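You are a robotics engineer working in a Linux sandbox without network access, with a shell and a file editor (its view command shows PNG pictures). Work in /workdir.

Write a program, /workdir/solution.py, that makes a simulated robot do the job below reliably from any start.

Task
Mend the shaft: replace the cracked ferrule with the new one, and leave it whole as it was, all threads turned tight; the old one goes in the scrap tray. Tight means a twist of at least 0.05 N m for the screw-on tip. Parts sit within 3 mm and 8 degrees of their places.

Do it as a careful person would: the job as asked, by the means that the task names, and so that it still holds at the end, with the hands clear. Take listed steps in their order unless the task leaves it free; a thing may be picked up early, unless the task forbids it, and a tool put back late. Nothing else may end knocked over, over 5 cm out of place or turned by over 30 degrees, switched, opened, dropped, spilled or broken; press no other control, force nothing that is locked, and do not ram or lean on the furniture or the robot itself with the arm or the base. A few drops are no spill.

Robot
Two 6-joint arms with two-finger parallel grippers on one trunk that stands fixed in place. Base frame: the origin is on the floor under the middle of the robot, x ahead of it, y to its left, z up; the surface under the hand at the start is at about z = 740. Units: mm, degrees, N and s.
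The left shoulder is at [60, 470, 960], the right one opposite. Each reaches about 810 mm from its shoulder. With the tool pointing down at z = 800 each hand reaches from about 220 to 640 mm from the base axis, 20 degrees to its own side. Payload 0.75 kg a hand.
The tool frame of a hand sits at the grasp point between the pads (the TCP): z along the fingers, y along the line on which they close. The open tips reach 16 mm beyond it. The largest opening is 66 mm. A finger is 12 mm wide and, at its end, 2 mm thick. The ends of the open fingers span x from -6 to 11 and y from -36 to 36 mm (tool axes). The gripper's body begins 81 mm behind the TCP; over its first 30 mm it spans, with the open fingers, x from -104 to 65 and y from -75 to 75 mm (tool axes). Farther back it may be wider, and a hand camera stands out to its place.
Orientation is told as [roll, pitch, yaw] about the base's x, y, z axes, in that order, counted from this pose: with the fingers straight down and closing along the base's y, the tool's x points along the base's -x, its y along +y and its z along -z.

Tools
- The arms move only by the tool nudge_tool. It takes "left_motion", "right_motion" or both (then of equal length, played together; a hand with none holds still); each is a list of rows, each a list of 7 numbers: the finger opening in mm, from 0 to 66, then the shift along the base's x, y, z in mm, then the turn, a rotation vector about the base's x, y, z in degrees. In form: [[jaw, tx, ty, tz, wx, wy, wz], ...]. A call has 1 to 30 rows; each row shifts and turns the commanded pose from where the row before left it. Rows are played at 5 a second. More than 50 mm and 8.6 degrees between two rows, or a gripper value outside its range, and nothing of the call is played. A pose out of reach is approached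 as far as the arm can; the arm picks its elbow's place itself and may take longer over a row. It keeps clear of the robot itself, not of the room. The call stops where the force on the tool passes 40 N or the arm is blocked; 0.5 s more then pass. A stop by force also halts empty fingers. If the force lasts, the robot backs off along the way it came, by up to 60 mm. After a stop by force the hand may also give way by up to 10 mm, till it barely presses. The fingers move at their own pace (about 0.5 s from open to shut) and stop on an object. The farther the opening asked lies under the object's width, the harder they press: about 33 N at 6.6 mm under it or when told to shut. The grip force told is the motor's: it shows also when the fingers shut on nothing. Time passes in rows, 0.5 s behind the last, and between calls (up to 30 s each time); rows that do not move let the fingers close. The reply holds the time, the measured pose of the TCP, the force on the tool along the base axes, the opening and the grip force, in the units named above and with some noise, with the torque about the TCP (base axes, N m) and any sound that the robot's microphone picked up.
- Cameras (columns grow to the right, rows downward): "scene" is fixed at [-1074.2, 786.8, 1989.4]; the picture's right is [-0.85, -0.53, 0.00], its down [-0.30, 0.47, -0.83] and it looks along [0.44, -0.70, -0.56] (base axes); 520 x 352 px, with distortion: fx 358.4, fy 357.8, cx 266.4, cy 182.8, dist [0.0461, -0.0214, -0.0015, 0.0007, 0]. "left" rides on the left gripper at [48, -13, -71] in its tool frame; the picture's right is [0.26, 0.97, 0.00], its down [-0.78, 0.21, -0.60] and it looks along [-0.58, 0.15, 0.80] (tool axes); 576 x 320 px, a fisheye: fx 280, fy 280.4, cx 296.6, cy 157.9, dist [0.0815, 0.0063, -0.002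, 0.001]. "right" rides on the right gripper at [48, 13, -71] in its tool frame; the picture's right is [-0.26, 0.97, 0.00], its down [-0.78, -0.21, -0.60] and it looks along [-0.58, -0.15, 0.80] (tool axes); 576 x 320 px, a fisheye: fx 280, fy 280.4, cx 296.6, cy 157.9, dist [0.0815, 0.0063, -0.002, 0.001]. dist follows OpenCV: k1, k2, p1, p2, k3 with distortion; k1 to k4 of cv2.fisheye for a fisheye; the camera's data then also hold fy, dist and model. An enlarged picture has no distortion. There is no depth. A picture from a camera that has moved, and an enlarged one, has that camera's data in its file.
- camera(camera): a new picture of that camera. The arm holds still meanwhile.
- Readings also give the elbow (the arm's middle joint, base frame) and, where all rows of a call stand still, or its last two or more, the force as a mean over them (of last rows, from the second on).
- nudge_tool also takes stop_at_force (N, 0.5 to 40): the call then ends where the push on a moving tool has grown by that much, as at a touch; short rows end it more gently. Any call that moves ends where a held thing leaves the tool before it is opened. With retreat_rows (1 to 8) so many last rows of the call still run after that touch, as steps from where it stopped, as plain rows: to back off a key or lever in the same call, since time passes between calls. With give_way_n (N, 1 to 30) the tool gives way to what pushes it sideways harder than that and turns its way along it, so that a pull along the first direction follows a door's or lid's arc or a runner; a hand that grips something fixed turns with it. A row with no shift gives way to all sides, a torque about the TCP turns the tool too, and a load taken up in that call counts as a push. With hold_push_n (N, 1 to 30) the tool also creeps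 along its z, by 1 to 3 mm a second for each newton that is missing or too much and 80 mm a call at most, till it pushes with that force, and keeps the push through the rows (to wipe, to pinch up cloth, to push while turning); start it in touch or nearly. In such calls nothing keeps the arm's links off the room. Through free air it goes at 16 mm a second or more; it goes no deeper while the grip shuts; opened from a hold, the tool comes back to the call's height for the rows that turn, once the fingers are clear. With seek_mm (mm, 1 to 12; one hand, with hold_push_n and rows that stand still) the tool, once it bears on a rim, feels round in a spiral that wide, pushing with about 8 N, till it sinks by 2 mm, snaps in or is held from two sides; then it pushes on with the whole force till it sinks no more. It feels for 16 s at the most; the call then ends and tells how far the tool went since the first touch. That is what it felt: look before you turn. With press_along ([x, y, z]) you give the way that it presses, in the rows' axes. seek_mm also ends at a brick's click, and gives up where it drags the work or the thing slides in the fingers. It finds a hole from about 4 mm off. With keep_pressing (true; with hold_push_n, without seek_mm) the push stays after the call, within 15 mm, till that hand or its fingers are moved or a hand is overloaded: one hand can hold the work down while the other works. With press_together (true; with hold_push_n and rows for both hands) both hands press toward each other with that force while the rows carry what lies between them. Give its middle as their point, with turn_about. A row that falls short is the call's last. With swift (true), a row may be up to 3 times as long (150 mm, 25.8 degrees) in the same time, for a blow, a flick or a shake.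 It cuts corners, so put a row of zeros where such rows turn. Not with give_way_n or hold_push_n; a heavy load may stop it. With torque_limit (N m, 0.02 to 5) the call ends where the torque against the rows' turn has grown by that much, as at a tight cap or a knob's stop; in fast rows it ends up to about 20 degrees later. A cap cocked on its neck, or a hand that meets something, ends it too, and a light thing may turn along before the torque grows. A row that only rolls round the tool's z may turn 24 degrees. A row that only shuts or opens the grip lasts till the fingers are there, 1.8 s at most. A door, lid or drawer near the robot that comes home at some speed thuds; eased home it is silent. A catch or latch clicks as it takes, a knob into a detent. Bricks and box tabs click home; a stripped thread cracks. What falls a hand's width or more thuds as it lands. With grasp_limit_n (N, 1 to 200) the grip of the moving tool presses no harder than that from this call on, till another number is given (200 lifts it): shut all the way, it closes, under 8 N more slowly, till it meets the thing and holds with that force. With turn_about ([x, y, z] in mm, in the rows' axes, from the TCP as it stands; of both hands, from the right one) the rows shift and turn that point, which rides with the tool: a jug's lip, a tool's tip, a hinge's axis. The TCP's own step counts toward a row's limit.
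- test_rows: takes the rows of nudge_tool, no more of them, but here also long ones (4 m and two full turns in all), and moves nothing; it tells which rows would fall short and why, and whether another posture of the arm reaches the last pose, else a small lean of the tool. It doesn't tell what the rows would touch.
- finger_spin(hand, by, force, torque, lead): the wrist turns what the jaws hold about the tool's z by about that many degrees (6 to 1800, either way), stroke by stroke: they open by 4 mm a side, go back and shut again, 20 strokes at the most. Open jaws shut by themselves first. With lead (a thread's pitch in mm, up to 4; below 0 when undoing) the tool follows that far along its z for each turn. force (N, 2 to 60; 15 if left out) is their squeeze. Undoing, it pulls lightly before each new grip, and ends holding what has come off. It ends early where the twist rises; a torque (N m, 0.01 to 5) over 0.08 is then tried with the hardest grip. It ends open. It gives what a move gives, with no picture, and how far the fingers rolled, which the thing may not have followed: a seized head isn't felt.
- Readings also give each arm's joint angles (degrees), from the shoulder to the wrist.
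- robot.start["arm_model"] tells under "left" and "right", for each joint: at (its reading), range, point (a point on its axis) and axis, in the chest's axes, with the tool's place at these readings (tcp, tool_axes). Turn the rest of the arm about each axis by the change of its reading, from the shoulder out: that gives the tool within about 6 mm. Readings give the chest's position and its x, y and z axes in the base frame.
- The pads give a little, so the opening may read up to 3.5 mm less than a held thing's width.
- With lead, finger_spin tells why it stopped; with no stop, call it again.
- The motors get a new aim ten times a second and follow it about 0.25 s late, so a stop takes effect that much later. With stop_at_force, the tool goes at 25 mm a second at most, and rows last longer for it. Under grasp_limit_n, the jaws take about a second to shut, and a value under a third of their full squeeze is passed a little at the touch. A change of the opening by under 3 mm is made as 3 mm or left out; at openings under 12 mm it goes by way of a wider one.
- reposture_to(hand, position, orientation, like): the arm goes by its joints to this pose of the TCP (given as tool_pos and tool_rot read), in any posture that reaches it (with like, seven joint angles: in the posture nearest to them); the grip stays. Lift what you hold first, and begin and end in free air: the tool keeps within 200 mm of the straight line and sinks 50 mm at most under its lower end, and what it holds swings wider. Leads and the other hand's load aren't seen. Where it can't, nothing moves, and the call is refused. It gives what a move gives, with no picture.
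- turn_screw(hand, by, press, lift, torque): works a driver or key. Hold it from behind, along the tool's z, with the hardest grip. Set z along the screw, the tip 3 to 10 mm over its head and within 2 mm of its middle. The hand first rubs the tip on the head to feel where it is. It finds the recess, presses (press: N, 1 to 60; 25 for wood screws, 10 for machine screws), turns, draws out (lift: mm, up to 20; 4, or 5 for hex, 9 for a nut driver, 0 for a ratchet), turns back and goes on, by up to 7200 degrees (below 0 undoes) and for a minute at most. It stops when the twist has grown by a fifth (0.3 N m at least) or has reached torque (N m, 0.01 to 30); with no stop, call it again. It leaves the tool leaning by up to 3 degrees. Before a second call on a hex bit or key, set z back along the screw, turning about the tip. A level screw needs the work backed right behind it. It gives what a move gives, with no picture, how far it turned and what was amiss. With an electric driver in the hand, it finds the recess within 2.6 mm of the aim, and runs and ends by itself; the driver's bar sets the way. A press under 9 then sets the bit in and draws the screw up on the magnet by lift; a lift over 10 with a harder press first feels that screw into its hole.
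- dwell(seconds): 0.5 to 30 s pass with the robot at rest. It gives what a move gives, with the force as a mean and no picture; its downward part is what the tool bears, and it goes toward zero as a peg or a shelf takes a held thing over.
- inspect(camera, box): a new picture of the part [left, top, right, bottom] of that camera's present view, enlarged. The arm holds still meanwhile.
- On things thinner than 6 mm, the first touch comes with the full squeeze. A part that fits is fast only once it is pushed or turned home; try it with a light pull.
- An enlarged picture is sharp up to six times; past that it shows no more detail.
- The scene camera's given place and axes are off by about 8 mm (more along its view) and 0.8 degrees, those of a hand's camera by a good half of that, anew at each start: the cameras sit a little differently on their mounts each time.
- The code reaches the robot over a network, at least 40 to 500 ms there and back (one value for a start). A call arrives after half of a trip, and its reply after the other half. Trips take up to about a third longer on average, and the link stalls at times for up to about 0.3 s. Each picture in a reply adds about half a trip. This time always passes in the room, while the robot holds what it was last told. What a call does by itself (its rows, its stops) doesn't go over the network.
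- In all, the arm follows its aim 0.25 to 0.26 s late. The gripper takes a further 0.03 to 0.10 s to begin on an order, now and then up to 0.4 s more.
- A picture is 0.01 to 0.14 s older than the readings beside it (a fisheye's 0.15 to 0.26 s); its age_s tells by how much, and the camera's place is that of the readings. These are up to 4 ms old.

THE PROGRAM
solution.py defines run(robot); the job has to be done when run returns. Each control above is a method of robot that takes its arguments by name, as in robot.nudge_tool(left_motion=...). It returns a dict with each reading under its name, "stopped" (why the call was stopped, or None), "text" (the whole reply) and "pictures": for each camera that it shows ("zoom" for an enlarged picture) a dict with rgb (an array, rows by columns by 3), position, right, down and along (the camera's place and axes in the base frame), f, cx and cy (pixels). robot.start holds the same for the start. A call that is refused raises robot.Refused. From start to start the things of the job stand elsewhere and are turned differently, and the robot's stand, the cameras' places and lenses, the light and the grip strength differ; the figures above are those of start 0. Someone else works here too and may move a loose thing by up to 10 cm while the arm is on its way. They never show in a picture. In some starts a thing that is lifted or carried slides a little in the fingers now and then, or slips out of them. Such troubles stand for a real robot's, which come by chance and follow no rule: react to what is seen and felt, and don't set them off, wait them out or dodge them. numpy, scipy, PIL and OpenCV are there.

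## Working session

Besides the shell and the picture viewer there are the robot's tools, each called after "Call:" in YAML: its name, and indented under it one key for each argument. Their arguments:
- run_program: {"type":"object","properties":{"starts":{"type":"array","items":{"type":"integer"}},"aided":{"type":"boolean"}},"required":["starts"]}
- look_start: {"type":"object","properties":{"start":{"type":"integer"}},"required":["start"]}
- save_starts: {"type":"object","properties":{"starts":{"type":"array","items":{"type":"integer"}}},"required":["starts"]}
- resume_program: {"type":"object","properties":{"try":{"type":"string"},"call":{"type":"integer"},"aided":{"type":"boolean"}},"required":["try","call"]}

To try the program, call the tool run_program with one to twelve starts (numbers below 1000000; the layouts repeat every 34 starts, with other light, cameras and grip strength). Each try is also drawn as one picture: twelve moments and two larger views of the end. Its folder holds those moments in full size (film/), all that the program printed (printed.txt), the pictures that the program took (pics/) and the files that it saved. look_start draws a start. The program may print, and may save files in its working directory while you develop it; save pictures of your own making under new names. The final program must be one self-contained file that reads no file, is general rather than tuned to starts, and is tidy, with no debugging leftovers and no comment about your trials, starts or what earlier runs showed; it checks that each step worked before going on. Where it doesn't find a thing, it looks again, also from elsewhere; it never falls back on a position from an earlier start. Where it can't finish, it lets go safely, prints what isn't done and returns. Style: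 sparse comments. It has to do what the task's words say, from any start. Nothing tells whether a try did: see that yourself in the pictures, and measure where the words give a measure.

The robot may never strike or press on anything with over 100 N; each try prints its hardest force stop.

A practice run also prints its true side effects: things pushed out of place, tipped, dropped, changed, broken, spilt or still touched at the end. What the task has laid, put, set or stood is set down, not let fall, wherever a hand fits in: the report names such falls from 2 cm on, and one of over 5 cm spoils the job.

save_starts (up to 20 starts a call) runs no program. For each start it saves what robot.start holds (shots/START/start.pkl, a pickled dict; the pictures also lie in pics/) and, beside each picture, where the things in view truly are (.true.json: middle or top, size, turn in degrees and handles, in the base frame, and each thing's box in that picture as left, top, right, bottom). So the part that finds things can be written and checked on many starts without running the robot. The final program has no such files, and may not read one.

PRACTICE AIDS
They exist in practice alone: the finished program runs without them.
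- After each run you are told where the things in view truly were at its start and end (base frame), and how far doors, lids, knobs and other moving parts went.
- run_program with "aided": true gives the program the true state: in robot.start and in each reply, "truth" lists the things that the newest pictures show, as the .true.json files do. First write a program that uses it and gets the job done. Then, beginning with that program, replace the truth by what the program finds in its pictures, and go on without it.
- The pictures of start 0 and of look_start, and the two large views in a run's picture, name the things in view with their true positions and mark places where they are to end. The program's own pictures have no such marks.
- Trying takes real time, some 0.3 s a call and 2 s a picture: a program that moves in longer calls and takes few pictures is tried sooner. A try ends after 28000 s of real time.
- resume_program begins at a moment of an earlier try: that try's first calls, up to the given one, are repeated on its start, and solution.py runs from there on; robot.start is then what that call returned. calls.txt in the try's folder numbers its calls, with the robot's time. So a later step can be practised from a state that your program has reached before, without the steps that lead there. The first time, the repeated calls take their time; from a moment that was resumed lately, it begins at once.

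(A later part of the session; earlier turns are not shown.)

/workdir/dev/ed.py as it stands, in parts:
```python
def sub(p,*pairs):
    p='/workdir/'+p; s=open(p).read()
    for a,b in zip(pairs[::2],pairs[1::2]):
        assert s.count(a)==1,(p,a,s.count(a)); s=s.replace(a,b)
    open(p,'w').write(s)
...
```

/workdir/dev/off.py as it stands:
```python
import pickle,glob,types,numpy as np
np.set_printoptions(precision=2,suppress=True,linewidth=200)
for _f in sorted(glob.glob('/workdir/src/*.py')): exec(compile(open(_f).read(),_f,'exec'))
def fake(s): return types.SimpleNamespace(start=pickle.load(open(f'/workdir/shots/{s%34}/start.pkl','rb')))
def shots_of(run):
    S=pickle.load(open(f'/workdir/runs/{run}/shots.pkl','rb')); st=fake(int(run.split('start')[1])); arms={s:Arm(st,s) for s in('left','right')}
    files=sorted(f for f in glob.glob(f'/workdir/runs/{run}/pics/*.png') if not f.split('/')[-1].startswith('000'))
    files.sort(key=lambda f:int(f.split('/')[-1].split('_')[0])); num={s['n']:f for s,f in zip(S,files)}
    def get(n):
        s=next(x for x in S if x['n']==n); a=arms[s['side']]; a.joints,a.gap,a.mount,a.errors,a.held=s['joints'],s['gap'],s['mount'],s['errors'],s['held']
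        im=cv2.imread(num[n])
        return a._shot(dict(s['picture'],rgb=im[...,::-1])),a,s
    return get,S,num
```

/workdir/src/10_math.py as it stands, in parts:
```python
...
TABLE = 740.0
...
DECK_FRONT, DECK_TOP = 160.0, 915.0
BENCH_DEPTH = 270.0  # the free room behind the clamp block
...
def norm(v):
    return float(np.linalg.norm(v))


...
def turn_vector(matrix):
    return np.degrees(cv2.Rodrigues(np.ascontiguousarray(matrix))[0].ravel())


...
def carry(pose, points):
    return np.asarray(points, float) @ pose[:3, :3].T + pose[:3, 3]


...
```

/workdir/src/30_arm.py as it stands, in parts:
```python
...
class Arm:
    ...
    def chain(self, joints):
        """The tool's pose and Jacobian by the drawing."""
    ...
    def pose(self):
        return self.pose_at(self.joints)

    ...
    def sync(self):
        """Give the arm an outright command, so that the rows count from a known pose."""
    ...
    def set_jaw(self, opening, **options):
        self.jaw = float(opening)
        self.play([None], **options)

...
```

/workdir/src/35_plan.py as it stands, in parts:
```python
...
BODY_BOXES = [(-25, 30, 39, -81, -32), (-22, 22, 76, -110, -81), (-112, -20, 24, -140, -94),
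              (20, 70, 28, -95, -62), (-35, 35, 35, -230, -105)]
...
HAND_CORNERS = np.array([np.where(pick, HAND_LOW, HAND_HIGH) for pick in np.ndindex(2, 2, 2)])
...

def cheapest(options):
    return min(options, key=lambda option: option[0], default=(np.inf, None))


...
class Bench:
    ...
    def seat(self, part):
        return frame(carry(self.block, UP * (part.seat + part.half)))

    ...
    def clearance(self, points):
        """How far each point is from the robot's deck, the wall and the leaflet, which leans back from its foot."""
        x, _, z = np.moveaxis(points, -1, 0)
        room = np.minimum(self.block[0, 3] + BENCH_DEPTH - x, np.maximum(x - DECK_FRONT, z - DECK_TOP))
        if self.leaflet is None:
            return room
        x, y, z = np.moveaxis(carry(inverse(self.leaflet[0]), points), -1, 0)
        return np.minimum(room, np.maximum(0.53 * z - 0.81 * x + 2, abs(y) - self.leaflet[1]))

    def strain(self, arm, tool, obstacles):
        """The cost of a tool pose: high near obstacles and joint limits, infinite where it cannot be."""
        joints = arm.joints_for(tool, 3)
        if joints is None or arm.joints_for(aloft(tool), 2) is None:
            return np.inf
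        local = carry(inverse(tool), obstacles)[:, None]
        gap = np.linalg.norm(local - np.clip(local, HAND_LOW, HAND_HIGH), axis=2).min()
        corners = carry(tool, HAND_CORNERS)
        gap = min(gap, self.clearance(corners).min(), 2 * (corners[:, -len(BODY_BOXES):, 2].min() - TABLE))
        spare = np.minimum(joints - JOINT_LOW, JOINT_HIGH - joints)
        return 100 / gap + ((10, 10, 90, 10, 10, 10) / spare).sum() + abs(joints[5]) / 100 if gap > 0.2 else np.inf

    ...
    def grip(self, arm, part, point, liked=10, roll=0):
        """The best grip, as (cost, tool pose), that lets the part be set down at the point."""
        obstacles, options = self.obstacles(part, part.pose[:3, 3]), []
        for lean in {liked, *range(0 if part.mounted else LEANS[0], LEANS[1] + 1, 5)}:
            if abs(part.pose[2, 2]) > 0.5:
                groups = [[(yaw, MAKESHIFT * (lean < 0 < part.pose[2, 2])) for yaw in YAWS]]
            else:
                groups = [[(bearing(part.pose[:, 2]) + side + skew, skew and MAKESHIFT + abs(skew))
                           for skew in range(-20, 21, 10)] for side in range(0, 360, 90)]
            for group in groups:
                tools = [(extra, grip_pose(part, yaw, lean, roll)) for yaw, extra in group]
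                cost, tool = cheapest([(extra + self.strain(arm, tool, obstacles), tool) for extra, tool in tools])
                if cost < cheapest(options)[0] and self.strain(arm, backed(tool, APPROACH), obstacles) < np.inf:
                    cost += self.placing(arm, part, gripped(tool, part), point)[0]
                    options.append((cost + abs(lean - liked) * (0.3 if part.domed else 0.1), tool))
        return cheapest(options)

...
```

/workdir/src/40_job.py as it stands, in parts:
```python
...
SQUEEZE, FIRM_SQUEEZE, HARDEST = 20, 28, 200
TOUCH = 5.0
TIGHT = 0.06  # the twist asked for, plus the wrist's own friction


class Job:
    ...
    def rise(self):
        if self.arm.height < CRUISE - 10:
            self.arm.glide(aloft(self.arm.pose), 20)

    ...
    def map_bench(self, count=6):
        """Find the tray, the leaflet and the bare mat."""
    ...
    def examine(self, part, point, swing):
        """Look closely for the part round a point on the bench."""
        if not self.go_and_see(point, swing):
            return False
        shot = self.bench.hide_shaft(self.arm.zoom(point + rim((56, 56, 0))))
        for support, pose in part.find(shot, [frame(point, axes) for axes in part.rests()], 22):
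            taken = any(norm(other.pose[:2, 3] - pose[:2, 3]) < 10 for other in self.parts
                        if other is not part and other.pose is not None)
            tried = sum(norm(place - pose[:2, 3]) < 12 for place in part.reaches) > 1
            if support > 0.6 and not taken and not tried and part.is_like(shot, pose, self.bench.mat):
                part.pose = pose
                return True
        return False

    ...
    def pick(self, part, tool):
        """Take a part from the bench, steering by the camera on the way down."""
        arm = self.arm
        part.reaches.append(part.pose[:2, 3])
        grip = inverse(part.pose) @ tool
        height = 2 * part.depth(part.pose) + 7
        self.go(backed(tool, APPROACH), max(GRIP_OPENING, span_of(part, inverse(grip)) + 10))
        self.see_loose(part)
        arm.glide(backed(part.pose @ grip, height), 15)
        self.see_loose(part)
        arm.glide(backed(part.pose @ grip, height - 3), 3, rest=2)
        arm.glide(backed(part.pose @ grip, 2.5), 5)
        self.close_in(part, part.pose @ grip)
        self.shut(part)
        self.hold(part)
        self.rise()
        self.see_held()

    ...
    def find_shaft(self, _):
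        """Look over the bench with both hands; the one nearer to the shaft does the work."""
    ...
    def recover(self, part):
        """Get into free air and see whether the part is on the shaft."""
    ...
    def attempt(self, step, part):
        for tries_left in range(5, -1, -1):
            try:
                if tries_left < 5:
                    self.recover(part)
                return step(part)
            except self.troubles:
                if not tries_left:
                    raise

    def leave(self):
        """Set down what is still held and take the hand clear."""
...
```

```bash
cd /workdir && cat src/30_arm.py && sed -n 312,326p src/40_job.py
```

```text
# ---------------------------------------------------------------- arms

LINKS = np.array([[0, 0, 0], [59.55, 0, 300], [0, 0, 200], [0, 0, 100], [0, 0, 104.7], [0, 0, 95.0]])
JOINT_LOW = np.array([-60, -60, 27, -120, 14, -170.0])
JOINT_HIGH = np.array([120, 67, 150, 120, 122, 170.0])
SAG = np.array([0.0, 1.1, 0.45, 0.0, 0.1, 0.0])
FRICTION = np.array([0.12, 0.72, 0.3, 0.08, 0.1, 0.15])


class Arm:
    """One arm: its calibration, its camera, and moves that allow for the joints' friction."""

    def __init__(self, robot, side):
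        self.robot, self.side = robot, side
        self.sign = 1 if side == "left" else -1
        self.shoulder = np.array(robot.start["arm_model"][side]["point"][1]) + robot.start["chest position"]
        self.errors, self.sightings = np.zeros(9), []
        self.trim = np.zeros(6)
        self.jaw, self.load, self.held = 66.0, None, None
        self.note(robot.start)
        self.command = self.chain(self.joints)[0]
        picture = robot.start["pictures"][side]
        self.lens = Shot(picture, None)
        axes = turn(turn_vector(self.command[:3, :3].T @ np.c_[picture["right"], picture["down"], picture["along"]]))
        self.mount = frame(carry(inverse(self.command), picture["position"]), axes)

    def chain(self, joints):
        """The tool's pose and Jacobian by the drawing."""
        axes, place, pivots, hinges = np.eye(3), self.shoulder, [], []
        for index, (angle, link) in enumerate(zip(joints, LINKS)):
            hinge = np.array([0.0, 1.0, 0.0]) if index in (1, 2, 4) else -self.sign * UP
            pivots.append(place)
            hinges.append(axes @ hinge)
            axes = axes @ turn(hinge * angle)
            place = place + axes @ link
        hinges = np.array(hinges)
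        return frame(place, axes), np.vstack([np.radians(np.cross(hinges, place - pivots)).T, hinges.T])

    def pose_at(self, joints, errors=None):
        errors = self.errors if errors is None else errors
        return frame(errors[6:]) @ self.chain(joints + errors[:6])[0]

    def joints_for(self, pose, spare=0.0):
        """The readings at which the tool truly has this pose, or None where it is out of reach."""
        wrist = pose[:3, 3] - pose[:3, 2] * LINKS[4:, 2].sum() - self.shoulder - self.errors[6:]
        upper, fore, span = norm(LINKS[1]), LINKS[2:4, 2].sum(), norm(wrist)
        if not 150 < span < upper + fore:
            return None
        kink = np.degrees(np.arctan2(LINKS[1, 0], LINKS[1, 2]))
        lift = np.degrees(np.arccos((upper ** 2 + span ** 2 - fore ** 2) / (2 * upper * span)))
        shoulder = np.degrees(np.arctan2(norm(wrist[:2]), wrist[2])) - lift - kink
        elbow = np.degrees(np.arccos((span ** 2 - upper ** 2 - fore ** 2) / (2 * upper * fore))) + kink
        rest = (turn(UP * bearing(wrist)) @ turn((0, shoulder + elbow, 0))).T @ pose[:3, :3]
        joints = np.array([-self.sign * bearing(wrist), shoulder, elbow, -self.sign * bearing(rest[:, 2]),
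                           tilt_of(rest), -self.sign * bearing(rest[2] * (-1, 1, 0))]) - self.errors[:6]
        return joints if ((joints > JOINT_LOW + spare) & (joints < JOINT_HIGH - spare)).all() else None

    @property
    def pose(self):
        return self.pose_at(self.joints)

    @property
    def eye(self):
        return self.pose @ self.mount

    @property
    def height(self):
        return height_of(self.pose)

    def note(self, reply):
        """Take in a reply; the tool's position sharpens the coarser joint readings."""
        joints = np.delete(np.array(reply[self.side + "_joint angles"], float), 2)
        pose, jacobian = self.chain(joints)
        slopes = jacobian[:3]
        miss = np.array(reply[self.side + "_tool_pos"]) - pose[:3, 3]
        self.joints = joints + slopes.T @ np.linalg.solve(slopes @ slopes.T + 2 * np.eye(3), miss)
        self.gap = float(reply[self.side + "_finger_gap"])
        self.force = np.array(reply.get(self.side + "_mean force", reply[self.side + "_ft_force"]), float)
        self.reply = reply

    def burden(self, joints):
        """The shoulder's sag and friction grow with the hand's reach."""
        reach = norm((carry(self.chain(joints)[0], -100 * UP) - self.shoulder)[:2])
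        return np.array([1, reach / 500, 1, 1, 1, 1])

    def aim(self, joints, way=0.0):
        """The motor aims that bring the joints here, each coming the given way (-1 to 1)."""
        return joints - self.trim + (way * FRICTION - SAG) * self.burden(joints)

    def sync(self):
        """Give the arm an outright command, so that the rows count from a known pose."""
        self.trim = np.zeros(6)
        pose = self.chain(self.aim(self.joints))[0]
        position = np.round(pose[:3, 3], 1)
        angles = np.round(Rotation.from_matrix(pose[:3, :3] @ DOWNWARD).as_euler("xyz", degrees=True), 1)
        with suppress(self.robot.Refused):
            self.note(self.robot.reposture_to(hand=self.side, position=position.tolist(), orientation=angles.tolist(),
                                              like=self.reply[self.side + "_joint angles"]))
            self.command = frame(position, Rotation.from_euler("xyz", angles, degrees=True).as_matrix() @ DOWNWARD)

    def play(self, aims, **options):
        """Send motor aims (joint angles), one to a row; None keeps the last aim."""
        rows, poses, last = [], [], self.command
        for aim in aims:
            goal = last if aim is None else self.chain(aim)[0]
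            count = 2
            while count > 1:
                shift, swing = goal[:3, 3] - last[:3, 3], turn_vector(goal[:3, :3] @ last[:3, :3].T)
                rolls = norm(shift) < 0.1 and norm(np.cross(swing, last[:3, 2])) < 0.05
                count = int(max(norm(shift) / 49, norm(swing) / (23 if rolls else 8.5))) + 1
                shift, swing = np.round(shift / count, 1), np.round(swing / count, 2)
                last = frame(last[:3, 3] + shift, turn(swing) @ last[:3, :3])
                rows.append([float(v) for v in (self.jaw, *shift, *swing)])
                poses.append(last)
        for first in range(0, len(rows), 30):
            batch = rows[first:first + 30]
            self.note(self.robot.nudge_tool(**{self.side + "_motion": batch}, **options))
            self.command = poses[first + len(batch) - 1]
            stop = self.reply["stopped"] or "out of reach" in self.reply["text"] and "it fell short"
            if stop:
                self.command = self.chain(self.aim(self.joints))[0]
            if self.load and self.gap < 4:
                lost, self.load = self.load, None
                raise Trouble("the %s slipped out of the fingers" % lost.name)
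            if stop:
                raise Trouble("the %s arm stopped: %s" % (self.side, stop))

    def follow(self, path, rest=1, free=True):
        """Bring the joints along a path, each aim led by the joint's sag and friction."""
        start = self.joints
        ways = np.tanh(np.diff([start] + path, axis=0) * len(path) / 0.04)
        self.play([self.aim(start, ways[0]), *map(self.aim, path, ways)] + [None] * rest)
        if free:
            if abs(self.force[2]) > 12 or norm(self.miss(self.pose_at(path[-1]))) > 25:
                raise Trouble("something is in the %s arm's way" % self.side)
            self.trim = np.clip(self.trim + 0.35 * np.clip(self.joints - path[-1], -1, 1), -2.5, 2.5)

    def glide(self, goal, pace=25.0, **options):
        """Move the tool in a straight line, by pace mm a row at most."""
        start = self.pose
        swing = norm(turn_vector(goal[:3, :3] @ start[:3, :3].T))
        count = int(max(norm(goal[:3, 3] - start[:3, 3]) / pace, swing / 7.0)) + 1
        path = [self.joints_for(blend(start, goal, (k + 1) / count)) for k in range(count)]
        if path[-1] is None:
            raise Trouble("a place is out of the %s arm's reach" % self.side)
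        self.follow([joints for joints in path if joints is not None], **options)

    def travel(self, goal):
        """Go a long way: the tool in a straight line, turning as the joints would have it."""
        start, end = self.joints, self.joints_for(goal)
        if end is None:
            raise Trouble("a place is out of the %s arm's reach" % self.side)
        origin = self.pose[:3, 3]
        count = int(max(norm(goal[:3, 3] - origin) / 25, abs(end - start).max() / 7)) + 2
        path = []
        for share in np.arange(1, count + 1) / count:
            joints = start + share * (end - start)
            straight = self.joints_for(frame(origin + share * (goal[:3, 3] - origin), self.pose_at(joints)[:3, :3]))
            path.append(joints if straight is None or abs(straight - joints).max() > 25 else straight)
        self.follow(path, rest=2)

    def outward(self, point):
        return bearing(np.asarray(point)[:2] - self.shoulder[:2])

    def viewpoints(self, point, height, swing, least):
        """Poses with the fingertips at this height whose camera looks down at the point, the steepest first."""
        for lean in range(least, 50, 4):
            axes = attitude(self.outward(point) + swing, lean)
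            sight = axes @ (-0.25, 0.0, 1.0)
            place = UP * (TABLE + height) - axes[:, 2] * FINGERTIP
            eye = place + axes @ self.mount[:3, 3]
            pose = frame(place + point - eye - sight * (point[2] - eye[2]) / sight[2], axes)
            if self.joints_for(pose, 4) is not None:
                yield pose

    def viewpoint(self, point, height, swing, least):
        for share in (1, 0.5, 0.25, 0):
            for pose in self.viewpoints(point, height, share * swing, least):
                return pose
        raise Trouble("a place is out of the %s arm's sight" % self.side)

    def retire(self):
        self.travel(frame(self.shoulder + (220, -50 * self.sign, 100), DOWNWARD))

    def miss(self, goal):
        tip = (0, 0, FINGERTIP)
        return carry(goal, tip) - carry(self.pose, tip)

    def settle(self, goal, across, upright, tries=20):
        for _ in range(tries):
            miss = self.miss(goal)
            swing = norm(turn_vector(goal[:3, :3] @ self.pose[:3, :3].T))
            if norm(miss[:2]) < across and abs(miss[2]) < upright and swing < 1.3:
                return True
            self.glide(goal, 8)
        return False

    def set_jaw(self, opening, **options):
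        self.jaw = float(opening)
        self.play([None], **options)

    def resistance(self):
        """The torque against a clockwise turn of the hand."""
        return -float(self.reply[self.side + "_moment"] @ self.chain(self.joints)[0][:3, 2])

    def _shot(self, picture):
        shot = Shot(picture, self.eye)
        for hull in finger_hulls(self.gap):
            shot.cover(carry(self.pose, hull), 4)
        return shot

    def look(self):
        shot = self._shot(self.robot.camera(camera=self.side)["pictures"][self.side])
        if self.load:
            shot.cover(self.load.outline(self.pose @ self.held, 1), 2)
        return shot

    def zoom(self, points, margin=8):
        """An enlarged picture that holds these points (base frame)."""
        pixels = np.clip(self.lens.project(carry(inverse(self.eye), points)), 0, self.lens.size)
        low, high = pixels.min(0), pixels.max(0)
        half = float(np.clip((high - low).max() / 2 + margin, 46, self.lens.size[1] / 2))
        middle = np.clip((low + high) / 2, half, self.lens.size - half)
        box = [int(v) for v in (*(middle - half), *(middle + half))]
        return self._shot(self.robot.inspect(camera=self.side, box=box)["pictures"]["zoom"])

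    def find_mount(self):
        """Place the camera on the hand by the outline of the fingers."""
        edges = finger_edges(self.gap)
        shot = self.zoom(carry(self.pose, edges[:, :3]), 16)
        shot.clear[:] = 1
        given = inverse(self.mount)
        guesses = [frame(unit(given[:3, 3]) * depth) @ given for depth in range(-18, 19, 3)]
        fits = [fit_edges(shot, lambda eye: edges, frame(guess[:3, 3], given[:3, :3]), [9, 9, 9, 0.2, 0.2, 0.3],
                          (24, 14, 8, 4, 2), given)
                for guess in search_edges(shot, lambda eye: edges, guesses, 150, keep=3)]
        pose, support = max(fits, key=lambda fit: fit[1])
        if support > 0.7:
            self.mount = inverse(pose)
        return support > 0.7

    def calibrate(self, seen, block):
        """Refit the joints' offsets and the shoulder's place to the views of the block."""
        self.sightings = self.sightings[:4] + self.sightings[4:][-4:] + [(self.joints, seen)]
        top = frame((0, 0, 110))
        back = inverse(block @ top)

        def misses(errors):
            rows = [untwist(back @ self.pose_at(joints, errors) @ self.mount @ pose @ top) * (3, 3, 2, 5, 5, 5)
                    for joints, pose in self.sightings]
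            rows[-1] *= (4, 4, 3, 1, 1, 1)
            return np.r_[np.ravel(rows), errors / (20, 1.2, 1.2, 2, 2, 2, 200, 200, 4)]

        self.errors = least_squares(misses, self.errors, x_scale="jac", method="lm", max_nfev=80).x


        arm.glide(backed(part.pose @ grip, height), 15)
        self.see_loose(part)
        arm.glide(backed(part.pose @ grip, height - 3), 3, rest=2)
        arm.glide(backed(part.pose @ grip, 2.5), 5)
        self.close_in(part, part.pose @ grip)
        self.shut(part)
        self.hold(part)
        self.rise()
        self.see_held()

    def set_down(self, tool, point):
        arm, part = self.arm, self.arm.load
        self.go(raised(tool, 20))
        self.see_held()
        tool = raised(tool, point[2] + part.depth(tool @ arm.held) - (tool @ arm.held)[2, 3])
```

```bash
cd /workdir && cat dev/exp12.py dev/cover.py dev/mk.sh dev/dbg.py dev/lg.sh
```

```text
# ---- resume: the bare shaft, new ferrule moved
def _work(self):
    lv=Job.level; Job.level=lambda s:80
    self.arm.sync(); self.rise(); self.arm.set_jaw(66)
    self.find_shaft(None)
    Job.level=lv
    for p in self.parts: p.mounted,p.pose=False,None
    self.map_bench()
    self.new.pose=frame((287.25,156.97,759.84))
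    self.attempt(self.fit,self.new)
    print('fitted'); self.leave()
Job.work=_work
_run2=run
def run(robot):
    robot.start['pictures']={s:robot.camera(camera=s)['pictures'][s] for s in('left','right')}
    _run2(robot)
import sys,json,time; sys.path.insert(0,'/workdir/dev')
from off import *
import off
def things(s):
    T={}
    for c in('scene','left','right'):
        for t in json.load(open(f'/workdir/shots/{s}/pics/000_{c}.true.json'))['things']: T[t['name']]=t
    return T
def setup(s):
    T=things(s); r=fake(s); r.Refused=KeyError; j=Job(r); b=j.bench
    k=[n for n in('cracked ferrule','brass collar','screw-on tip') if n in T]
    if s==19: T.setdefault('ferrule leaflet',dict(centre=[770,70],yaw=-90))
    if not k or 'scrap tray' not in T or 'ferrule leaflet' not in T: return None
    b.block=frame((*T[k[0]]['centre'][:2],TABLE))
    t=T['scrap tray']; b.tray=frame((*t['centre'][:2],TABLE),turn(UP*t['yaw']))
    t=T['ferrule leaflet']; A=turn(UP*(t['yaw']+90)); b.leaflet=(frame(np.r_[t['centre'][:2],TABLE]-A[:,0]*96.5,A),215)
    bare=(beyond(b.block,BLOCK,plane(0))>0)&(beyond(b.tray,TRAY,plane(0))>0)&(b.clearance(plane(0))>0)&(GRID[...,0]>b.block[0,3]-170)&(abs(GRID[...,1]-b.block[1,3])<300)
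    j.board=None
    if 'tip parts board' in T:
        t=T['tip parts board']; j.board=frame((*t['centre'][:2],TABLE),turn(UP*t['yaw'])); bare&=beyond(j.board,(140,130),plane(0))>0
    b.room=cv2.distanceTransform(np.pad(bare.astype(np.uint8),1),cv2.DIST_L2,5)[1:-1,1:-1]*CELL
    j.arms.sort(key=lambda arm: norm(arm.shoulder-b.block[:3,3])-15*arm.sign); j.worker=j.arms[0]
    return j
def cases(n,seed=0):
    rng=np.random.default_rng(seed); J={s:setup(s) for s in range(34)}; S=[s for s in J if J[s]]
    while n:
        s=int(rng.choice(S)); j=J[s]; b=j.bench
        for p in j.parts: p.pose=None
        p=j.parts[rng.choice([1,2,2,3,3])]; R=p.rests()
        axes=R[0] if rng.random()<{10:.1,4:.7,6:.4}[p.half] else turn(UP*rng.uniform(0,360))@turn((0,90,0))
        xy=b.block[:2,3]+rng.normal(0,75,2); pt=np.r_[xy,TABLE]; z=0
        p.pose=frame(pt+UP*p.depth(axes),axes); o=p.outline(p.pose)
        if b.clearance(o*(1,1,0)+UP*TABLE).min()<-6 or xy[0]<230: continue
        if beyond(b.block,BLOCK,pt)<0:
            if norm(xy-b.block[:2,3])<18: continue
            z=25
        elif beyond(b.block,BLOCK,o).min()<0: continue
        elif beyond(b.tray,TRAY,o).max()<-3: z=4
        elif beyond(b.tray,TRAY,o).min()<0: continue
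        elif j.board is not None and beyond(j.board,(140,130),pt)<0: z=9
        p.pose=raised(p.pose,z); n-=1
        yield s,j,p
def where(j,p):
    b=j.bench; o=p.outline(p.pose)
    return 'blk%4.0f tray%4.0f leaf%4.0f'%(beyond(b.block,BLOCK,o).min(),abs(beyond(b.tray,TRAY,o)).min(),b.clearance(o*(1,1,0)+UP*TABLE).min()+6)
if __name__=='__main__':
    bad=0; N=int(sys.argv[1]); t=time.time()
    for s,j,p in cases(N):
        ok=False
        for arm in j.arms:
            sp=j.bench.spots({arm,j.worker})[:1]
            if j.bench.grip(arm,p,sp[0])[0]<np.inf: ok=True; break
        if not ok: bad+=1; print(s,p.name,p.pose[:3,3],p.pose[:2,3]-j.bench.block[:2,3],'stand' if p.pose[2,2]>.5 else round(bearing(p.pose[:,2])),where(j,p))
    print(bad,'of',N,time.time()-t)
#!/bin/bash
cd /workdir; cat src/*.py dev/dbg.py $1 > solution.py; python3 -m py_compile solution.py


# ---- development hooks
import pickle as _pk, sys as _sys, traceback as _tb, time as _time
np.set_printoptions(precision=2,suppress=True,linewidth=200)
_N=[0]; _SHOTS=[]; _LOG=[]; _R=[None]; _D=[0]
def log(*a): _LOG.append(' '*_D[0]+' '.join(str(np.round(x,2)) if isinstance(x,(float,np.floating)) else str(x) for x in a))
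def draw(shot,items,tag):
    im=np.ascontiguousarray(shot.rgb[...,::-1]).astype(np.uint8)
    for (model,pose),c in zip(items,[(0,0,255),(0,255,255),(255,0,255)]):
        _,px,_=on_picture(shot,model,pose)
        for u in px[shot.shows(px)]: cv2.circle(im,tuple(int(v) for v in u*16),14,c,-1,16,4)
    cv2.imwrite('v%03d_%s.jpg'%(_R[0].n,tag),im)
def extra(r):
    return ' | '.join(l for l in r['text'].split('\n') if not l.startswith(('left_','right_','chest','time_s','left joints','right joints','truth')))[:200]
class Spy:
    def __init__(s,r): s._r=r; s.start=r.start; s.Refused=r.Refused; s.truth={t['name']:t for t in r.start.get('truth',[])}; s.n=0; s.fresh=set()
    def __getattr__(s,k):
        f=getattr(s._r,k)
        def g(**kw):
            r=f(**kw); s.n+=1
            if r.get('truth'): s.fresh={t['name'] for t in r['truth']}
            for t in r.get('truth') or []: s.truth[t['name']]=t
            return r
        return g
_NAMES={'tip':'screw-on tip','collar':'brass collar'}
def true_of(job,part):
    n=_NAMES.get(part.name,part.name); t=_R[0].truth.get(n)
    if t is None or not hasattr(job,'_S'): return None
    return carry(job.bench.block,np.array(t['centre'])-(*job._S,TABLE)),t['tilt'],t['yaw'],n in _R[0].fresh
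def versus(job,part,pose):
    t=true_of(job,part)
    return '' if t is None or pose is None else 'ERR %s tilt %s yaw %s%s'%(pose[:3,3]-t[0],t[1],t[2],'' if t[3] else ' stale')
_J=[None]
def hook(cls,name,after=None,before=None):
    f=getattr(cls,name)
    def g(self,*a,**k):
        if before: before(self,*a,**k)
        _D[0]+=bool(before)
        try: r=f(self,*a,**k)
        finally: _D[0]-=bool(before)
        if after: after(self,r,*a,**k)
        return r
    setattr(cls,name,g)
def _note(a,r,reply):
    j=_J[0]; s=a.side
    if j is None: return
    o=j.bench.block[:3,3] if j.bench.block is not None else 0
    log('#%d %.0fs'%(_R[0].n,reply['time_s']),s[0],carry(a.pose,(0,0,16))-o,'y%.0f l%.1f'%(wrap(bearing(a.pose[:,1])-90),lean_of(inverse(a.pose))),'F',a.force,'M',reply[s+'_moment'],'g',a.gap,reply[s+'_grasp_force'],extra(reply))
hook(Arm,'note',_note)
hook(Arm,'_shot',lambda a,r,picture:_SHOTS.append(dict(n=_R[0].n,picture={k:v for k,v in picture.items() if k!='rgb'},joints=a.joints,gap=a.gap,side=a.side,mount=a.mount,errors=a.errors.copy(),held=a.held,load=a.load and a.load.name,block=_J[0].bench.block,truth=dict(_R[0].truth))))
hook(Arm,'find_mount',lambda a,r:log('MOUNT',r,untwist(a.mount)))
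def _fb(j,r,block,wide=False):
    t=frame(110*UP); log('BLOCK #%d'%_R[0].n,'wide'*wide,r[2],untwist(inverse(block@t)@j.arm.eye@r[1]@t))
    if r[2]<.7: draw(r[0],[(lambda e:block_edges(e,j.level()),r[1])],'block')
hook(Job,'fit_block',_fb)
_F=[]
_fe=fit_edges
def fit_edges(shot,model,*a,**k):
    r=_fe(shot,model,*a,**k)
    if not _F or _F[0][0] is not shot or _F[0][1]!=model: _F.clear()
    _F.append((shot,model,*r)); return r
def _best(tag):
    b=max(_F,key=lambda f:f[3]); draw(b[0],[(b[1],b[2])],tag); return b[3]
def _looks(p):
    b=max(_F,key=lambda f:f[3]); a=(b[0],b[0].eye@b[2],_J[0].bench.mat); return 'col%d cr%d'%(p.has_colour(*a),p.shows_crack(*a))
hook(Part,'find',lambda p,r,shot,g,reach:log('FIND #%d'%_R[0].n,p.name,_best('find'),r[0][1][:3,3],'tilt',tilt_of(r[0][1]),_looks(p),versus(_J[0],p,r[0][1])))
hook(Job,'see_held',lambda j,r:log('HELD #%d'%_R[0].n,_best('held'),j.arm.held[:3,3],lean_of(j.arm.held),'tilt',tilt_of(j.arm.pose@j.arm.held),versus(j,j.arm.load,j.arm.pose@j.arm.held)))
hook(Arm,'resistance',lambda a,r:log('RESIST','%.3f'%r))
hook(Job,'map_bench',lambda j,r,*a:log('MAP tray',None if j.bench.tray is None else (j.bench.tray[:2,3],versus(j,Part('scrap tray',0,0,0,0,0),j.bench.tray),round(bearing(j.bench.tray[:,0]))),j.bench.leaflet and j.bench.leaflet[0][:2,3]))
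hook(Job,'see_on_shaft',lambda j,r,part,*a:log('LIFT #%d'%_R[0].n,part.name,r,'sup',_best('lift'),_looks(part),versus(j,part,raised(j.bench.seat(part),r or 0))))
hook(Job,'hold',lambda j,r,part:log('HOLD',j.arm.held[:3,3],lean_of(j.arm.held)))
def _fmt(v): return v.name if isinstance(v,Part) else v.side if isinstance(v,Arm) else v[:3,3] if isinstance(v,np.ndarray) and v.shape==(4,4) else '..' if isinstance(v,list) else v
for _n,_f in list(vars(Job).items()):
    if callable(_f) and _n not in('__init__','rise','go','level','fit_block','see_block','see_held','see_on_shaft','unmask','close_in','let_go','work','attempt','hold','go_and_see','use','shut','stroke'):
        hook(Job,_n,lambda j,r,*a,_n=_n,**k:r is None or log('<',_n,_fmt(r)),lambda j,*a,_n=_n,**k:log('>',_n,*map(_fmt,a)))
def _init(j,r,robot):
    _J[0]=j
    if 'cracked ferrule' in robot.truth: j._S=robot.truth['cracked ferrule']['centre'][:2]
hook(Job,'__init__',_init)
def _fs(j,r,*a):
    if 'cracked ferrule' in _R[0].truth: j._S=_R[0].truth['cracked ferrule']['centre'][:2]
    log('STANCE',j.stance,j.bench.block[:3,3],bearing(j.bench.block[:,0]),j.arm.errors)
hook(Job,'find_shaft',_fs)
_ti=Trouble.__init__
def _trouble(s,*a): log('TROUBLE',*a); print('#%d'%_R[0].n,'trouble:',*a); _ti(s,*a)
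Trouble.__init__=_trouble
_run=run
def run(robot):
    _R[0]=Spy(robot); t=_time.process_time()
    try: _run(_R[0])
    except Exception: log(_tb.format_exc()); print(_tb.format_exc()[-300:])
    finally:
        log('TRIM',[a.trim for a in _J[0].arms]); print('calls',_R[0].n,'sim',max(a.reply['time_s'] for a in _J[0].arms),'cpu',round(_time.process_time()-t))
        open('log.txt','w').write('\n'.join(_LOG)+'\n'); _pk.dump(_SHOTS,open('shots.pkl','wb'))
#!/bin/bash
# lg.sh run from to : log between call numbers
awk -v a=$2 -v b=$3 '{ if (match($0,/^ *#[0-9]+/)) { n=substr($0,RSTART,RLENGTH); gsub(/[ #]/,"",n); n+=0 } if (n>=a && n<=b) print }' /workdir/runs/$1/log.txt | sed 's/, dtype=float32//; s/array//; s/  */ /g; s/\[ /[/g; s/ \]/]/g' | cut -c1-200
```

```bash
cd /workdir && ls runs | tail -14 && cat runs/043_start157/printed.txt | head -30 && grep -n "TROUBLE\|> pick\|> fetch\|> park\|> fit \|> locate" runs/043_start157/log.txt | cut -c1-160
```

```text
042_start149
042_start150
043_start151
043_start152
043_start154
043_start156
043_start157
043_start158
043_start159
043_start160
043_start162
043_start165
043_start170
043_start184
#278 trouble: the collar is no longer where it was
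#321 trouble: the left arm stopped: it fell short
#339 trouble: the left arm stopped: it fell short
#484 trouble: the collar was not found
#523 trouble: the left arm stopped: it fell short
#541 trouble: the left arm stopped: it fell short
Stopped: the left arm stopped: it fell short. Not done: fit the collar, screw the tip on tight, check the scrap tray.
calls 544 sim 1069.3 cpu 39
16:> locate new ferrule
320: > locate cracked ferrule
325:> fit new ferrule
326: > fetch new ferrule [387.18  19.91 820.  ] ..
327:  > locate new ferrule
332:  > pick new ferrule [378.48 195.45 775.9 ]
378:> fit collar
379: > fetch collar [387.18  19.91 840.  ] ..
380:  > locate collar
385:  > pick collar [279.22  29.93 759.76]
390:    TROUBLE the collar is no longer where it was
404:> fit collar
405: > fetch collar [387.18  19.91 840.  ] ..
406:  > locate collar
442:  > pick collar [216.75 -17.41 760.91]
453:   TROUBLE the left arm stopped: it fell short
467:> fit collar
468: > fetch collar [387.18  19.91 840.  ] ..
469:  > locate collar
474:  > pick collar [216.92 -17.57 759.97]
484:   TROUBLE the left arm stopped: it fell short
498:> fit collar
499: > fetch collar [387.18  19.91 840.  ] ..
500:  > locate collar
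688:   TROUBLE the collar was not found
702:> fit collar
703: > fetch collar [387.18  19.91 840.  ] ..
704:  > locate collar
732:  > pick collar [216.58 -17.26 760.83]
743:   TROUBLE the left arm stopped: it fell short
756:> fit collar
757: > fetch collar [387.18  19.91 840.  ] ..
758:  > locate collar
763:  > pick collar [216.82 -17.38 760.98]
774:   TROUBLE the left arm stopped: it fell short
```

```bash
cd /workdir && cat src/10_math.py src/27_parts.py
```

```text
"""Replace the cracked ferrule of a cue shaft that stands in a clamp block.

All poses are 4x4 matrices in mm; angles are in degrees. The arms read some
millimetres and degrees off, so each hand is calibrated on its own fingertips
and on the clamp block, and every grip and fit is steered by its camera.
"""
from contextlib import suppress
from itertools import cycle, product

import cv2
import numpy as np
from scipy.optimize import least_squares
from scipy.spatial.transform import Rotation

TABLE = 740.0
RADIUS = 6.5
DOME_HEIGHT, TIP_SEAM = 1.5, 1.0
FINGERTIP = 16.0
BLOCK = (47.6, 74.1, 25.0)
TRAY = (110.0, 90.0, 24.0)
TRAY_FLOOR = 4.0
STUD_TOP = 114.0
PITCH = 0.8
LEAFLET_WIDTH = 420.0
DECK_FRONT, DECK_TOP = 160.0, 915.0
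BENCH_DEPTH = 270.0  # the free room behind the clamp block

# Hues, as redness and blueness against the green mat.
MAT, STEEL, WHITE, WOOD = (-0.04, -0.03), (0.15, 0.17), (0.18, 0.12), (0.27, -0.08)
BRASS, BLUE = (0.22, -0.28), (-0.22, 0.41)

UP = np.array([0.0, 0.0, 1.0])
DOWNWARD = np.diag([-1.0, 1.0, -1.0])


class Trouble(Exception):
    """A step that could not be done."""


# ---------------------------------------------------------------- geometry

def norm(v):
    return float(np.linalg.norm(v))


def unit(v):
    return v / np.maximum(np.linalg.norm(v, axis=-1, keepdims=True), 1e-9)


def wrap(angle):
    return (angle + 180.0) % 360.0 - 180.0


def bearing(v):
    return float(np.degrees(np.arctan2(v[1], v[0])))


def turn(vector):
    return cv2.Rodrigues(np.radians(np.asarray(vector, float)))[0]


def turn_vector(matrix):
    return np.degrees(cv2.Rodrigues(np.ascontiguousarray(matrix))[0].ravel())


def frame(position=(0, 0, 0), axes=None):
    pose = np.eye(4)
    pose[:3, 3] = position
    if axes is not None:
        pose[:3, :3] = axes
    return pose


def twist(x):
    return frame(x[:3], turn(x[3:6]))


def untwist(pose):
    return np.r_[pose[:3, 3], turn_vector(pose[:3, :3])]


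def inverse(pose):
    return frame(-pose[:3, :3].T @ pose[:3, 3], pose[:3, :3].T)


def carry(pose, points):
    return np.asarray(points, float) @ pose[:3, :3].T + pose[:3, 3]


def raised(pose, height):
    return frame((0, 0, height)) @ pose


def blend(a, b, share):
    swing = turn_vector(b[:3, :3] @ a[:3, :3].T)
    return frame(a[:3, 3] + share * (b[:3, 3] - a[:3, 3]), turn(share * swing) @ a[:3, :3])


def attitude(yaw, lean):
    """Tool axes with the fingers leaning from straight down toward the bearing yaw."""
    return turn((0, 0, yaw)) @ turn((0, -lean, 0)) @ DOWNWARD


def height_of(tool):
    """The fingertips' height over the table."""
    return float(carry(tool, (0, 0, FINGERTIP))[2] - TABLE)


def yaw_of(tool):
    return wrap(bearing(tool[:, 1]) - 90)


def lean_of(held):
    """The lean of the tool at which a thing with this pose in it stands upright."""
    return float(np.degrees(np.arctan2(-held[0, 2], -held[2, 2])))


def tilt_of(pose):
    return float(np.degrees(np.arccos(np.clip(pose[2, 2], -1, 1))))


# ---------------------------------------------------------------- parts

class Part:
    """A loose part of the shaft. Its frame lies at its middle, with z along its axis."""

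    def __init__(self, name, seat, height, bore, mouth, hue):
        self.name, self.seat, self.half = name, seat, height / 2
        self.bore, self.mouth, self.hue = bore, mouth, hue
        self.domed = hue == BLUE
        self.cracked = "cracked" in name
        self.pose, self.mounted = None, False
        self.reaches = []  # where the hand has reached for it in vain

    def edges(self, eye):
        toward, end = bearing(eye), 1 if eye[2] > 0 else -1
        aslant = norm(eye[:2]) / norm(eye)
        bevel = 0.0 if self.domed else 0.2
        rims = (bevel - self.half, self.half - (DOME_HEIGHT if self.domed else bevel))
        far, near = rims[::end]
        face = UP * (near + end * bevel)
        dome_shows = self.domed and end > 0
        edges = [arc(UP * near, RADIUS, toward, 80, 16)]
        if aslant < 0.96 and self.hue == BRASS:
            edges.append(arc(face, RADIUS - bevel, toward, 80, 12))
        if aslant < (0.91 if dome_shows else 0.992):
            edges.append(arc(face, RADIUS - bevel, toward + 180, 75, 26))
        if aslant < 0.96 and not dome_shows:
            edges += [arc(face, self.mouth, 0, 180, 16),
                      arc(face - UP * end * (self.mouth - self.bore), self.bore, toward + 180, 90, 14)]
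        if aslant > 0.12:
            edges += [flanks(eye, RADIUS, *rims, int(2 + 2.2 * self.half * aslant)),
                      arc(UP * far, RADIUS, toward, 70, 18)]
        if aslant > 0.12 and self.domed:
            edges += [arc(UP * TIP_SEAM, RADIUS, toward, 70, 14), dome_edges(eye, self.half)]
        return np.vstack(edges)

    def edges_on_stud(self, eye):
        return self.edges(eye) if self.domed else unhidden(self.edges(eye), eye, 2.7, 0, 30)

    def outline(self, pose, margin=0.0):
        return carry(pose, np.vstack([arc(UP * end * (self.half + margin), RADIUS + margin, 0, 180, 12)[:, :3]
                                      for end in (-1, 1)]))

    def depth(self, axes):
        """How far its lowest point lies under its middle."""
        return self.half * abs(axes[2, 2]) + RADIUS * norm(axes[:2, 2])

    def foot(self):
        return self.pose[2, 3] - self.depth(self.pose) - TABLE

    def rests(self):
        """The ways in which it can stand or lie."""
        lying = [turn(UP * yaw) @ turn((0, 90, 0)) for yaw in range(0, 360 if self.domed else 180, 12)]
        return [np.eye(3)] + [turn((0, 180, 0))] * self.domed + lying

    def side_tones(self, shot, pose, mat):
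        toward = bearing(carry(inverse(pose), shot.eye[:3, 3]))
        side = np.stack([arc(UP * z, RADIUS, toward, 68, 61)[:, :3] for z in np.linspace(-0.7, 0.7, 15) * self.half])
        return shot.tones(carry(pose, side), mat)

    def has_colour(self, shot, pose, mat, *rivals):
        facing = unit(carry(inverse(pose), shot.eye[:3, 3]))[2]
        if self.hue != BRASS and (facing if self.domed else abs(facing)) > 0.6:  # a brass end glares
            end = arc(UP * np.sign(facing) * (self.half - self.domed), 5.5, 0, 180, 30)[None, :, :3]
            tones = shot.tones(carry(pose, end), mat)
        else:
            tones = self.side_tones(shot, pose, mat)[10:14, 15:-15]
        seen = np.median(tones, (0, 1))[:2]
        return self.hue == min((BLUE, BRASS, WHITE, MAT, *rivals), key=lambda hue: norm(seen - hue))

    def shows_crack(self, shot, pose, mat):
        lightness = np.pad(self.side_tones(shot, pose, mat)[..., 2], ((0, 0), (10, 10)), "edge")
        return np.median(cv2.morphologyEx(lightness, cv2.MORPH_BLACKHAT, np.ones((1, 11), np.uint8)).max(1)) > 0.18

    def is_round(self, shot, pose, mat):
        """A lying part has the outline of a label, but is shaded across its width."""
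        return abs(pose[2, 2]) > 0.5 or np.ptp(np.median(self.side_tones(shot, pose, mat)[..., 2], 0)) > 0.15

    def is_like(self, shot, pose, mat):
        cracked = self.hue == WHITE and self.shows_crack(shot, pose, mat)
        return self.has_colour(shot, pose, mat) and self.is_round(shot, pose, mat) and cracked == self.cracked

    def find(self, shot, guesses, reach):
        """Fits, as (support, pose), within reach mm of poses guessed on the bench; the best first."""
        back = inverse(shot.eye)
        scale = shot.focal[0] / norm(carry(back, guesses[0][:3, 3]))
        fits = []
        for slid in search_edges(shot, self.edges, [back @ guess for guess in guesses], reach * scale,
                                 keep=min(2 * len(guesses), 6), shrink=int(np.clip(scale / 2.5, 1, 4))):
            slid = shot.eye @ slid
            axes = levelled(slid[:3, :3])
            leeway = (6, 6, 6, 0.05 if abs(axes[2, 2]) > 0.5 else 8, 0.05, 0.05)
            seen, support = fit_edges(shot, self.edges, back @ frame(slid[:3, 3], axes), leeway)
            pose = shot.eye @ seen
            fits.append((support, frame(pose[:3, 3], levelled(pose[:3, :3]))))
        return sorted(fits, key=lambda fit: -fit[0])


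def levelled(axes):
    """The nearest way of standing or lying."""
    tilt = 90 * round(tilt_of(axes) / 90)
    return turn(UP * bearing(axes[:, 2]) * (tilt == 90)) @ turn((0, tilt, 0))
```

```bash
cd /workdir && cat dev/ed.py && python3 - <<'EOF'
import sys; sys.path.insert(0,'dev')
from ed import sub
sub('src/27_parts.py',
'''        self.reaches = []  # where the hand has reached for it in vain
''','''        self.reaches = []

    def failures(self, point, axes=None):
        """How often the hand has reached for it at this point in vain, turned about so or in any way."""
        return sum(norm((place - point)[:2]) < 12 and (axes is None or norm(turn_vector(axes.T @ tried)) < 20)
                   for place, tried in self.reaches)
''')
sub('src/35_plan.py',
'''def cheapest(options):''','''def off_deck(points):
    return np.maximum(points[..., 0] - DECK_FRONT, points[..., 2] - DECK_TOP)


def cheapest(options):''',
'''        x, _, z = np.moveaxis(points, -1, 0)
        room = np.minimum(self.block[0, 3] + BENCH_DEPTH - x, np.maximum(x - DECK_FRONT, z - DECK_TOP))
''','''        room = np.minimum(self.block[0, 3] + BENCH_DEPTH - points[..., 0], off_deck(points))
''',
'''        gap = min(gap, self.clearance(corners).min(), 2 * (corners[:, -len(BODY_BOXES):, 2].min() - TABLE))
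''','''        as_read = carry(arm.chain(joints)[0], HAND_CORNERS)  # the robot guards its body by its own readings
        gap = min(gap, self.clearance(corners).min(), off_deck(as_read).min() - 3,
                  2 * (corners[:, -len(BODY_BOXES):, 2].min() - TABLE))
''',
'''                cost, tool = cheapest([(extra + self.strain(arm, tool, obstacles), tool) for extra, tool in tools])
''','''                cost, tool = cheapest([(extra + self.strain(arm, tool, obstacles)
                                        + 50 * part.failures(place, tool[:3, :3]), tool) for extra, tool in tools])
''',
'''        obstacles, options = self.obstacles(part, part.pose[:3, 3]), []
''','''        place = part.pose[:3, 3]
        obstacles, options = self.obstacles(part, place), []
''')
sub('src/40_job.py',
'''            tried = sum(norm(place - pose[:2, 3]) < 12 for place in part.reaches) > 1
''','''            tried = part.failures(pose[:3, 3]) > 2
''',
'''        part.reaches.append(part.pose[:2, 3])
''','''        part.reaches.append((part.pose[:3, 3], tool[:3, :3]))
''',
'''        for tries_left in range(5, -1, -1):
            try:
                if tries_left < 5:
                    self.recover(part)
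                return step(part)
            except self.troubles:
                if not tries_left:
                    raise
''','''        for count in range(1, TRIES + 1):
            try:
                if count > 1:
                    self.recover(part)
                return step(part)
            except self.troubles:
                if count == TRIES:
                    raise
''',
'''TOUCH = 5.0
''','''TOUCH = 5.0
TRIES = 8
''')
EOF
awk 'length>120' src/*.py; dev/lg.sh 043_start157 272 290; grep -n "STANCE\|MAP\|> set_down" runs/043_start157/log.txt | cut -c1-200 | head; grep -n "FIND.*tip" runs/043_start157/log.txt | head -3
```

```text
def sub(p,*pairs):
    p='/workdir/'+p; s=open(p).read()
    for a,b in zip(pairs[::2],pairs[1::2]):
        assert s.count(a)==1,(p,a,s.count(a)); s=s.replace(a,b)
    open(p,'w').write(s)
def between(p,a,b,new):
    p='/workdir/'+p; s=open(p).read(); i=s.index(a); j=s.index(b,i) if b else len(s); open(p,'w').write(s[:i]+new+s[j:])
 #272 559s l [-15.12 40.17 151.68] y-54 l26.2 F [-0.8 -0.2 0.8] M [0.09, 0.06, 0.05] g 50.1 0.1 
 BLOCK #273 0.87 [0.5 0.24 0.51 -0.22 -0.1 0.1]
 LIFT #273 new ferrule 0.24 sup 0.94 col1 cr0 
 < check_shaft 0.24
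> fit collar
 > fetch collar [387.18 19.91 840.] ..
 > locate collar
 > examine collar [277.97 31.88 744.02] 0
 #274 562s l [-108.29 36.14 154.09] y-64 l4.3 F [-1.4 2.86 -0.15] M [-0.12, -0.01, 0.0] g 50.1 0.0 
 FIND #275 collar 0.85 [279.03 30.62 743.72] tilt 0.0 col1 cr0 
 < examine True
 > pick collar [279.22 29.93 759.76]
 #276 565s l [-106.23 7.44 155.39] y-75 l11.9 F [0.62 -0.45 0.86] M [0.09, -0.01, -0.02] g 26.1 0.0 
 #277 568s l [-106.18 5.42 60.57] y-75 l12.1 F [0.6 -0.6 0.7] M [0.09, 0.01, -0.03] g 26.1 0.1 
 > see_loose collar
 FIND #278 collar 0.03 [285.75 32.43 742.18] tilt 0.0 col0 cr0 
 TROUBLE the collar is no longer where it was
> recover collar
 #279 570s l [-107.42 5.67 59.15] y-75 l11.9 F [0.06 0.29 1.06] M [-0.01, -0.04, -0.02] g 30.0 0.1 
 #280 572s l [-108. 6.28 153.43] y-75 l11.8 F [0.5 -0.6 -1.7] M [-0.08, 0.0, 0.01] g 30.0 0.1 
 #281 573s l [-107.45 5.78 153.93] y-75 l12.0 F [0.5 -2.3 0.5] M [0.06, 0.06, 0.01] g 30.0 0.2 
 > check_shaft collar
 #282 575s l [-13.44 41.48 154.7] y-54 l26.0 F [2.74 -3.29 -0.67] M [0.06, 0.06, 0.0] g 50.1 0.2 
 #283 576s l [-14.66 40.34 149.98] y-54 l25.8 F [-0.7 0. 1.4] M [0.05, 0.04, 0.01] g 50.1 0.1 
 BLOCK #284 0.88 [0.37 0.13 0.21 -0.18 -0.16 0.03]
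 LIFT #284 collar None sup 0.24 col0 cr1 
 #285 580s l [-37. 21.71 154.52] y-14 l25.8 F [-1.03 3.42 -0.53] M [-0.06, -0.01, -0.02] g 50.1 0.1 
 #286 582s l [-36.06 20.83 150.71] y-14 l26.0 F [0.8 -0.8 1.] M [0.11, 0.02, 0.01] g 50.1 0.1 
 BLOCK #287 0.91 [0.19 0.52 -0.33 0.38 -0.36 0.12]
 LIFT #287 collar None sup 0.21 col0 cr1 
> fit collar
 > fetch collar [387.18 19.91 840.] ..
 > locate collar
 > examine collar [279.03 30.62 743.72] 0
 #288 586s l [-105.74 35.53 154.16] y-64 l3.9 F [1.68 -2.91 -0.32] M [-0.05, -0.03, 0.01] g 50.1 0.0 
 FIND #289 collar 0.07 [283.5 17.19 749.33] tilt 90.0 col0 cr0 
 < examine False
 > examine collar [279.03 30.62 743.72] 45
 #290 590s l [-123.83 28.44 154.83] y-19 l4.1 F [-0.95 2.6 -0.27] M [0.0, 0.04, 0.02] g 50.1 0.1 
 FIND #291 collar 0.06 [272.16 35.08 741.31] tilt 90.0 col0 cr0 
 < examine False
 > map_bench 7
 > survey [387.18 19.91 740.] 300 7
15:STANCE (18, np.float64(-113.98843065037016), np.float64(6.011569349629831)) [387.18  19.91 740.  ] 1.02 [-1.4   0.55 -0.57  3.21 -1.6  -1.99 -1.35 16.47  3.68]
28:  MAP tray (array([ 404., -129.]), '', -75) [559.71  34.4 ]
217:  > set_down [303.3   92.75 760.37] [305.  93. 740.]
253:  > set_down [278.09  32.49 757.35] [278.  33. 740.]
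289:  > set_down [ 400.68 -123.22  769.33] [ 404. -129.  744.]
318:  MAP tray (array([ 404., -129.]), '', -75) [559.19  34.64]
426:    MAP tray (array([ 404., -129.]), '', -75) [560.11  33.29]
519:    MAP tray (array([ 405.5, -129. ]), '', -75) [560.27  34.15]
581:    MAP tray (array([ 405.5, -127.5]), '', -75) [560.17  34.67]
646:    MAP tray (array([ 402.5, -127.5]), '', -75) [557.3   31.56]
```

```bash
cd /workdir && cat > dev/exp13.py <<'EOF'

# ---- resume: new ferrule on, collar moved
def _work(self):
    lv=Job.level; Job.level=lambda s:100
    self.arm.sync(); self.rise(); self.arm.set_jaw(66)
    self.find_shaft(None)
    Job.level=lv
    for p in self.parts: p.mounted,p.pose=False,None
    self.new.mounted,self.new.pose=True,self.bench.seat(self.new)
    self.map_bench()
    self.attempt(self.locate,self.tip)
    self.attempt(self.fit,self.collar)
    print('fitted'); self.leave()
Job.work=_work
_run2=run
def run(robot):
    robot.start['pictures']={s:robot.camera(camera=s)['pictures'][s] for s in('left','right')}
    _run2(robot)
EOF
dev/mk.sh dev/exp13.py; sed -n 276,281p runs/043_start157/calls.txt | cut -c1-120
```

```text
276 564.9 s nudge_tool
277 567.5 s nudge_tool
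278 567.8 s inspect
279 569.5 s nudge_tool
280 571.6 s nudge_tool
281 572.6 s reposture_to
```

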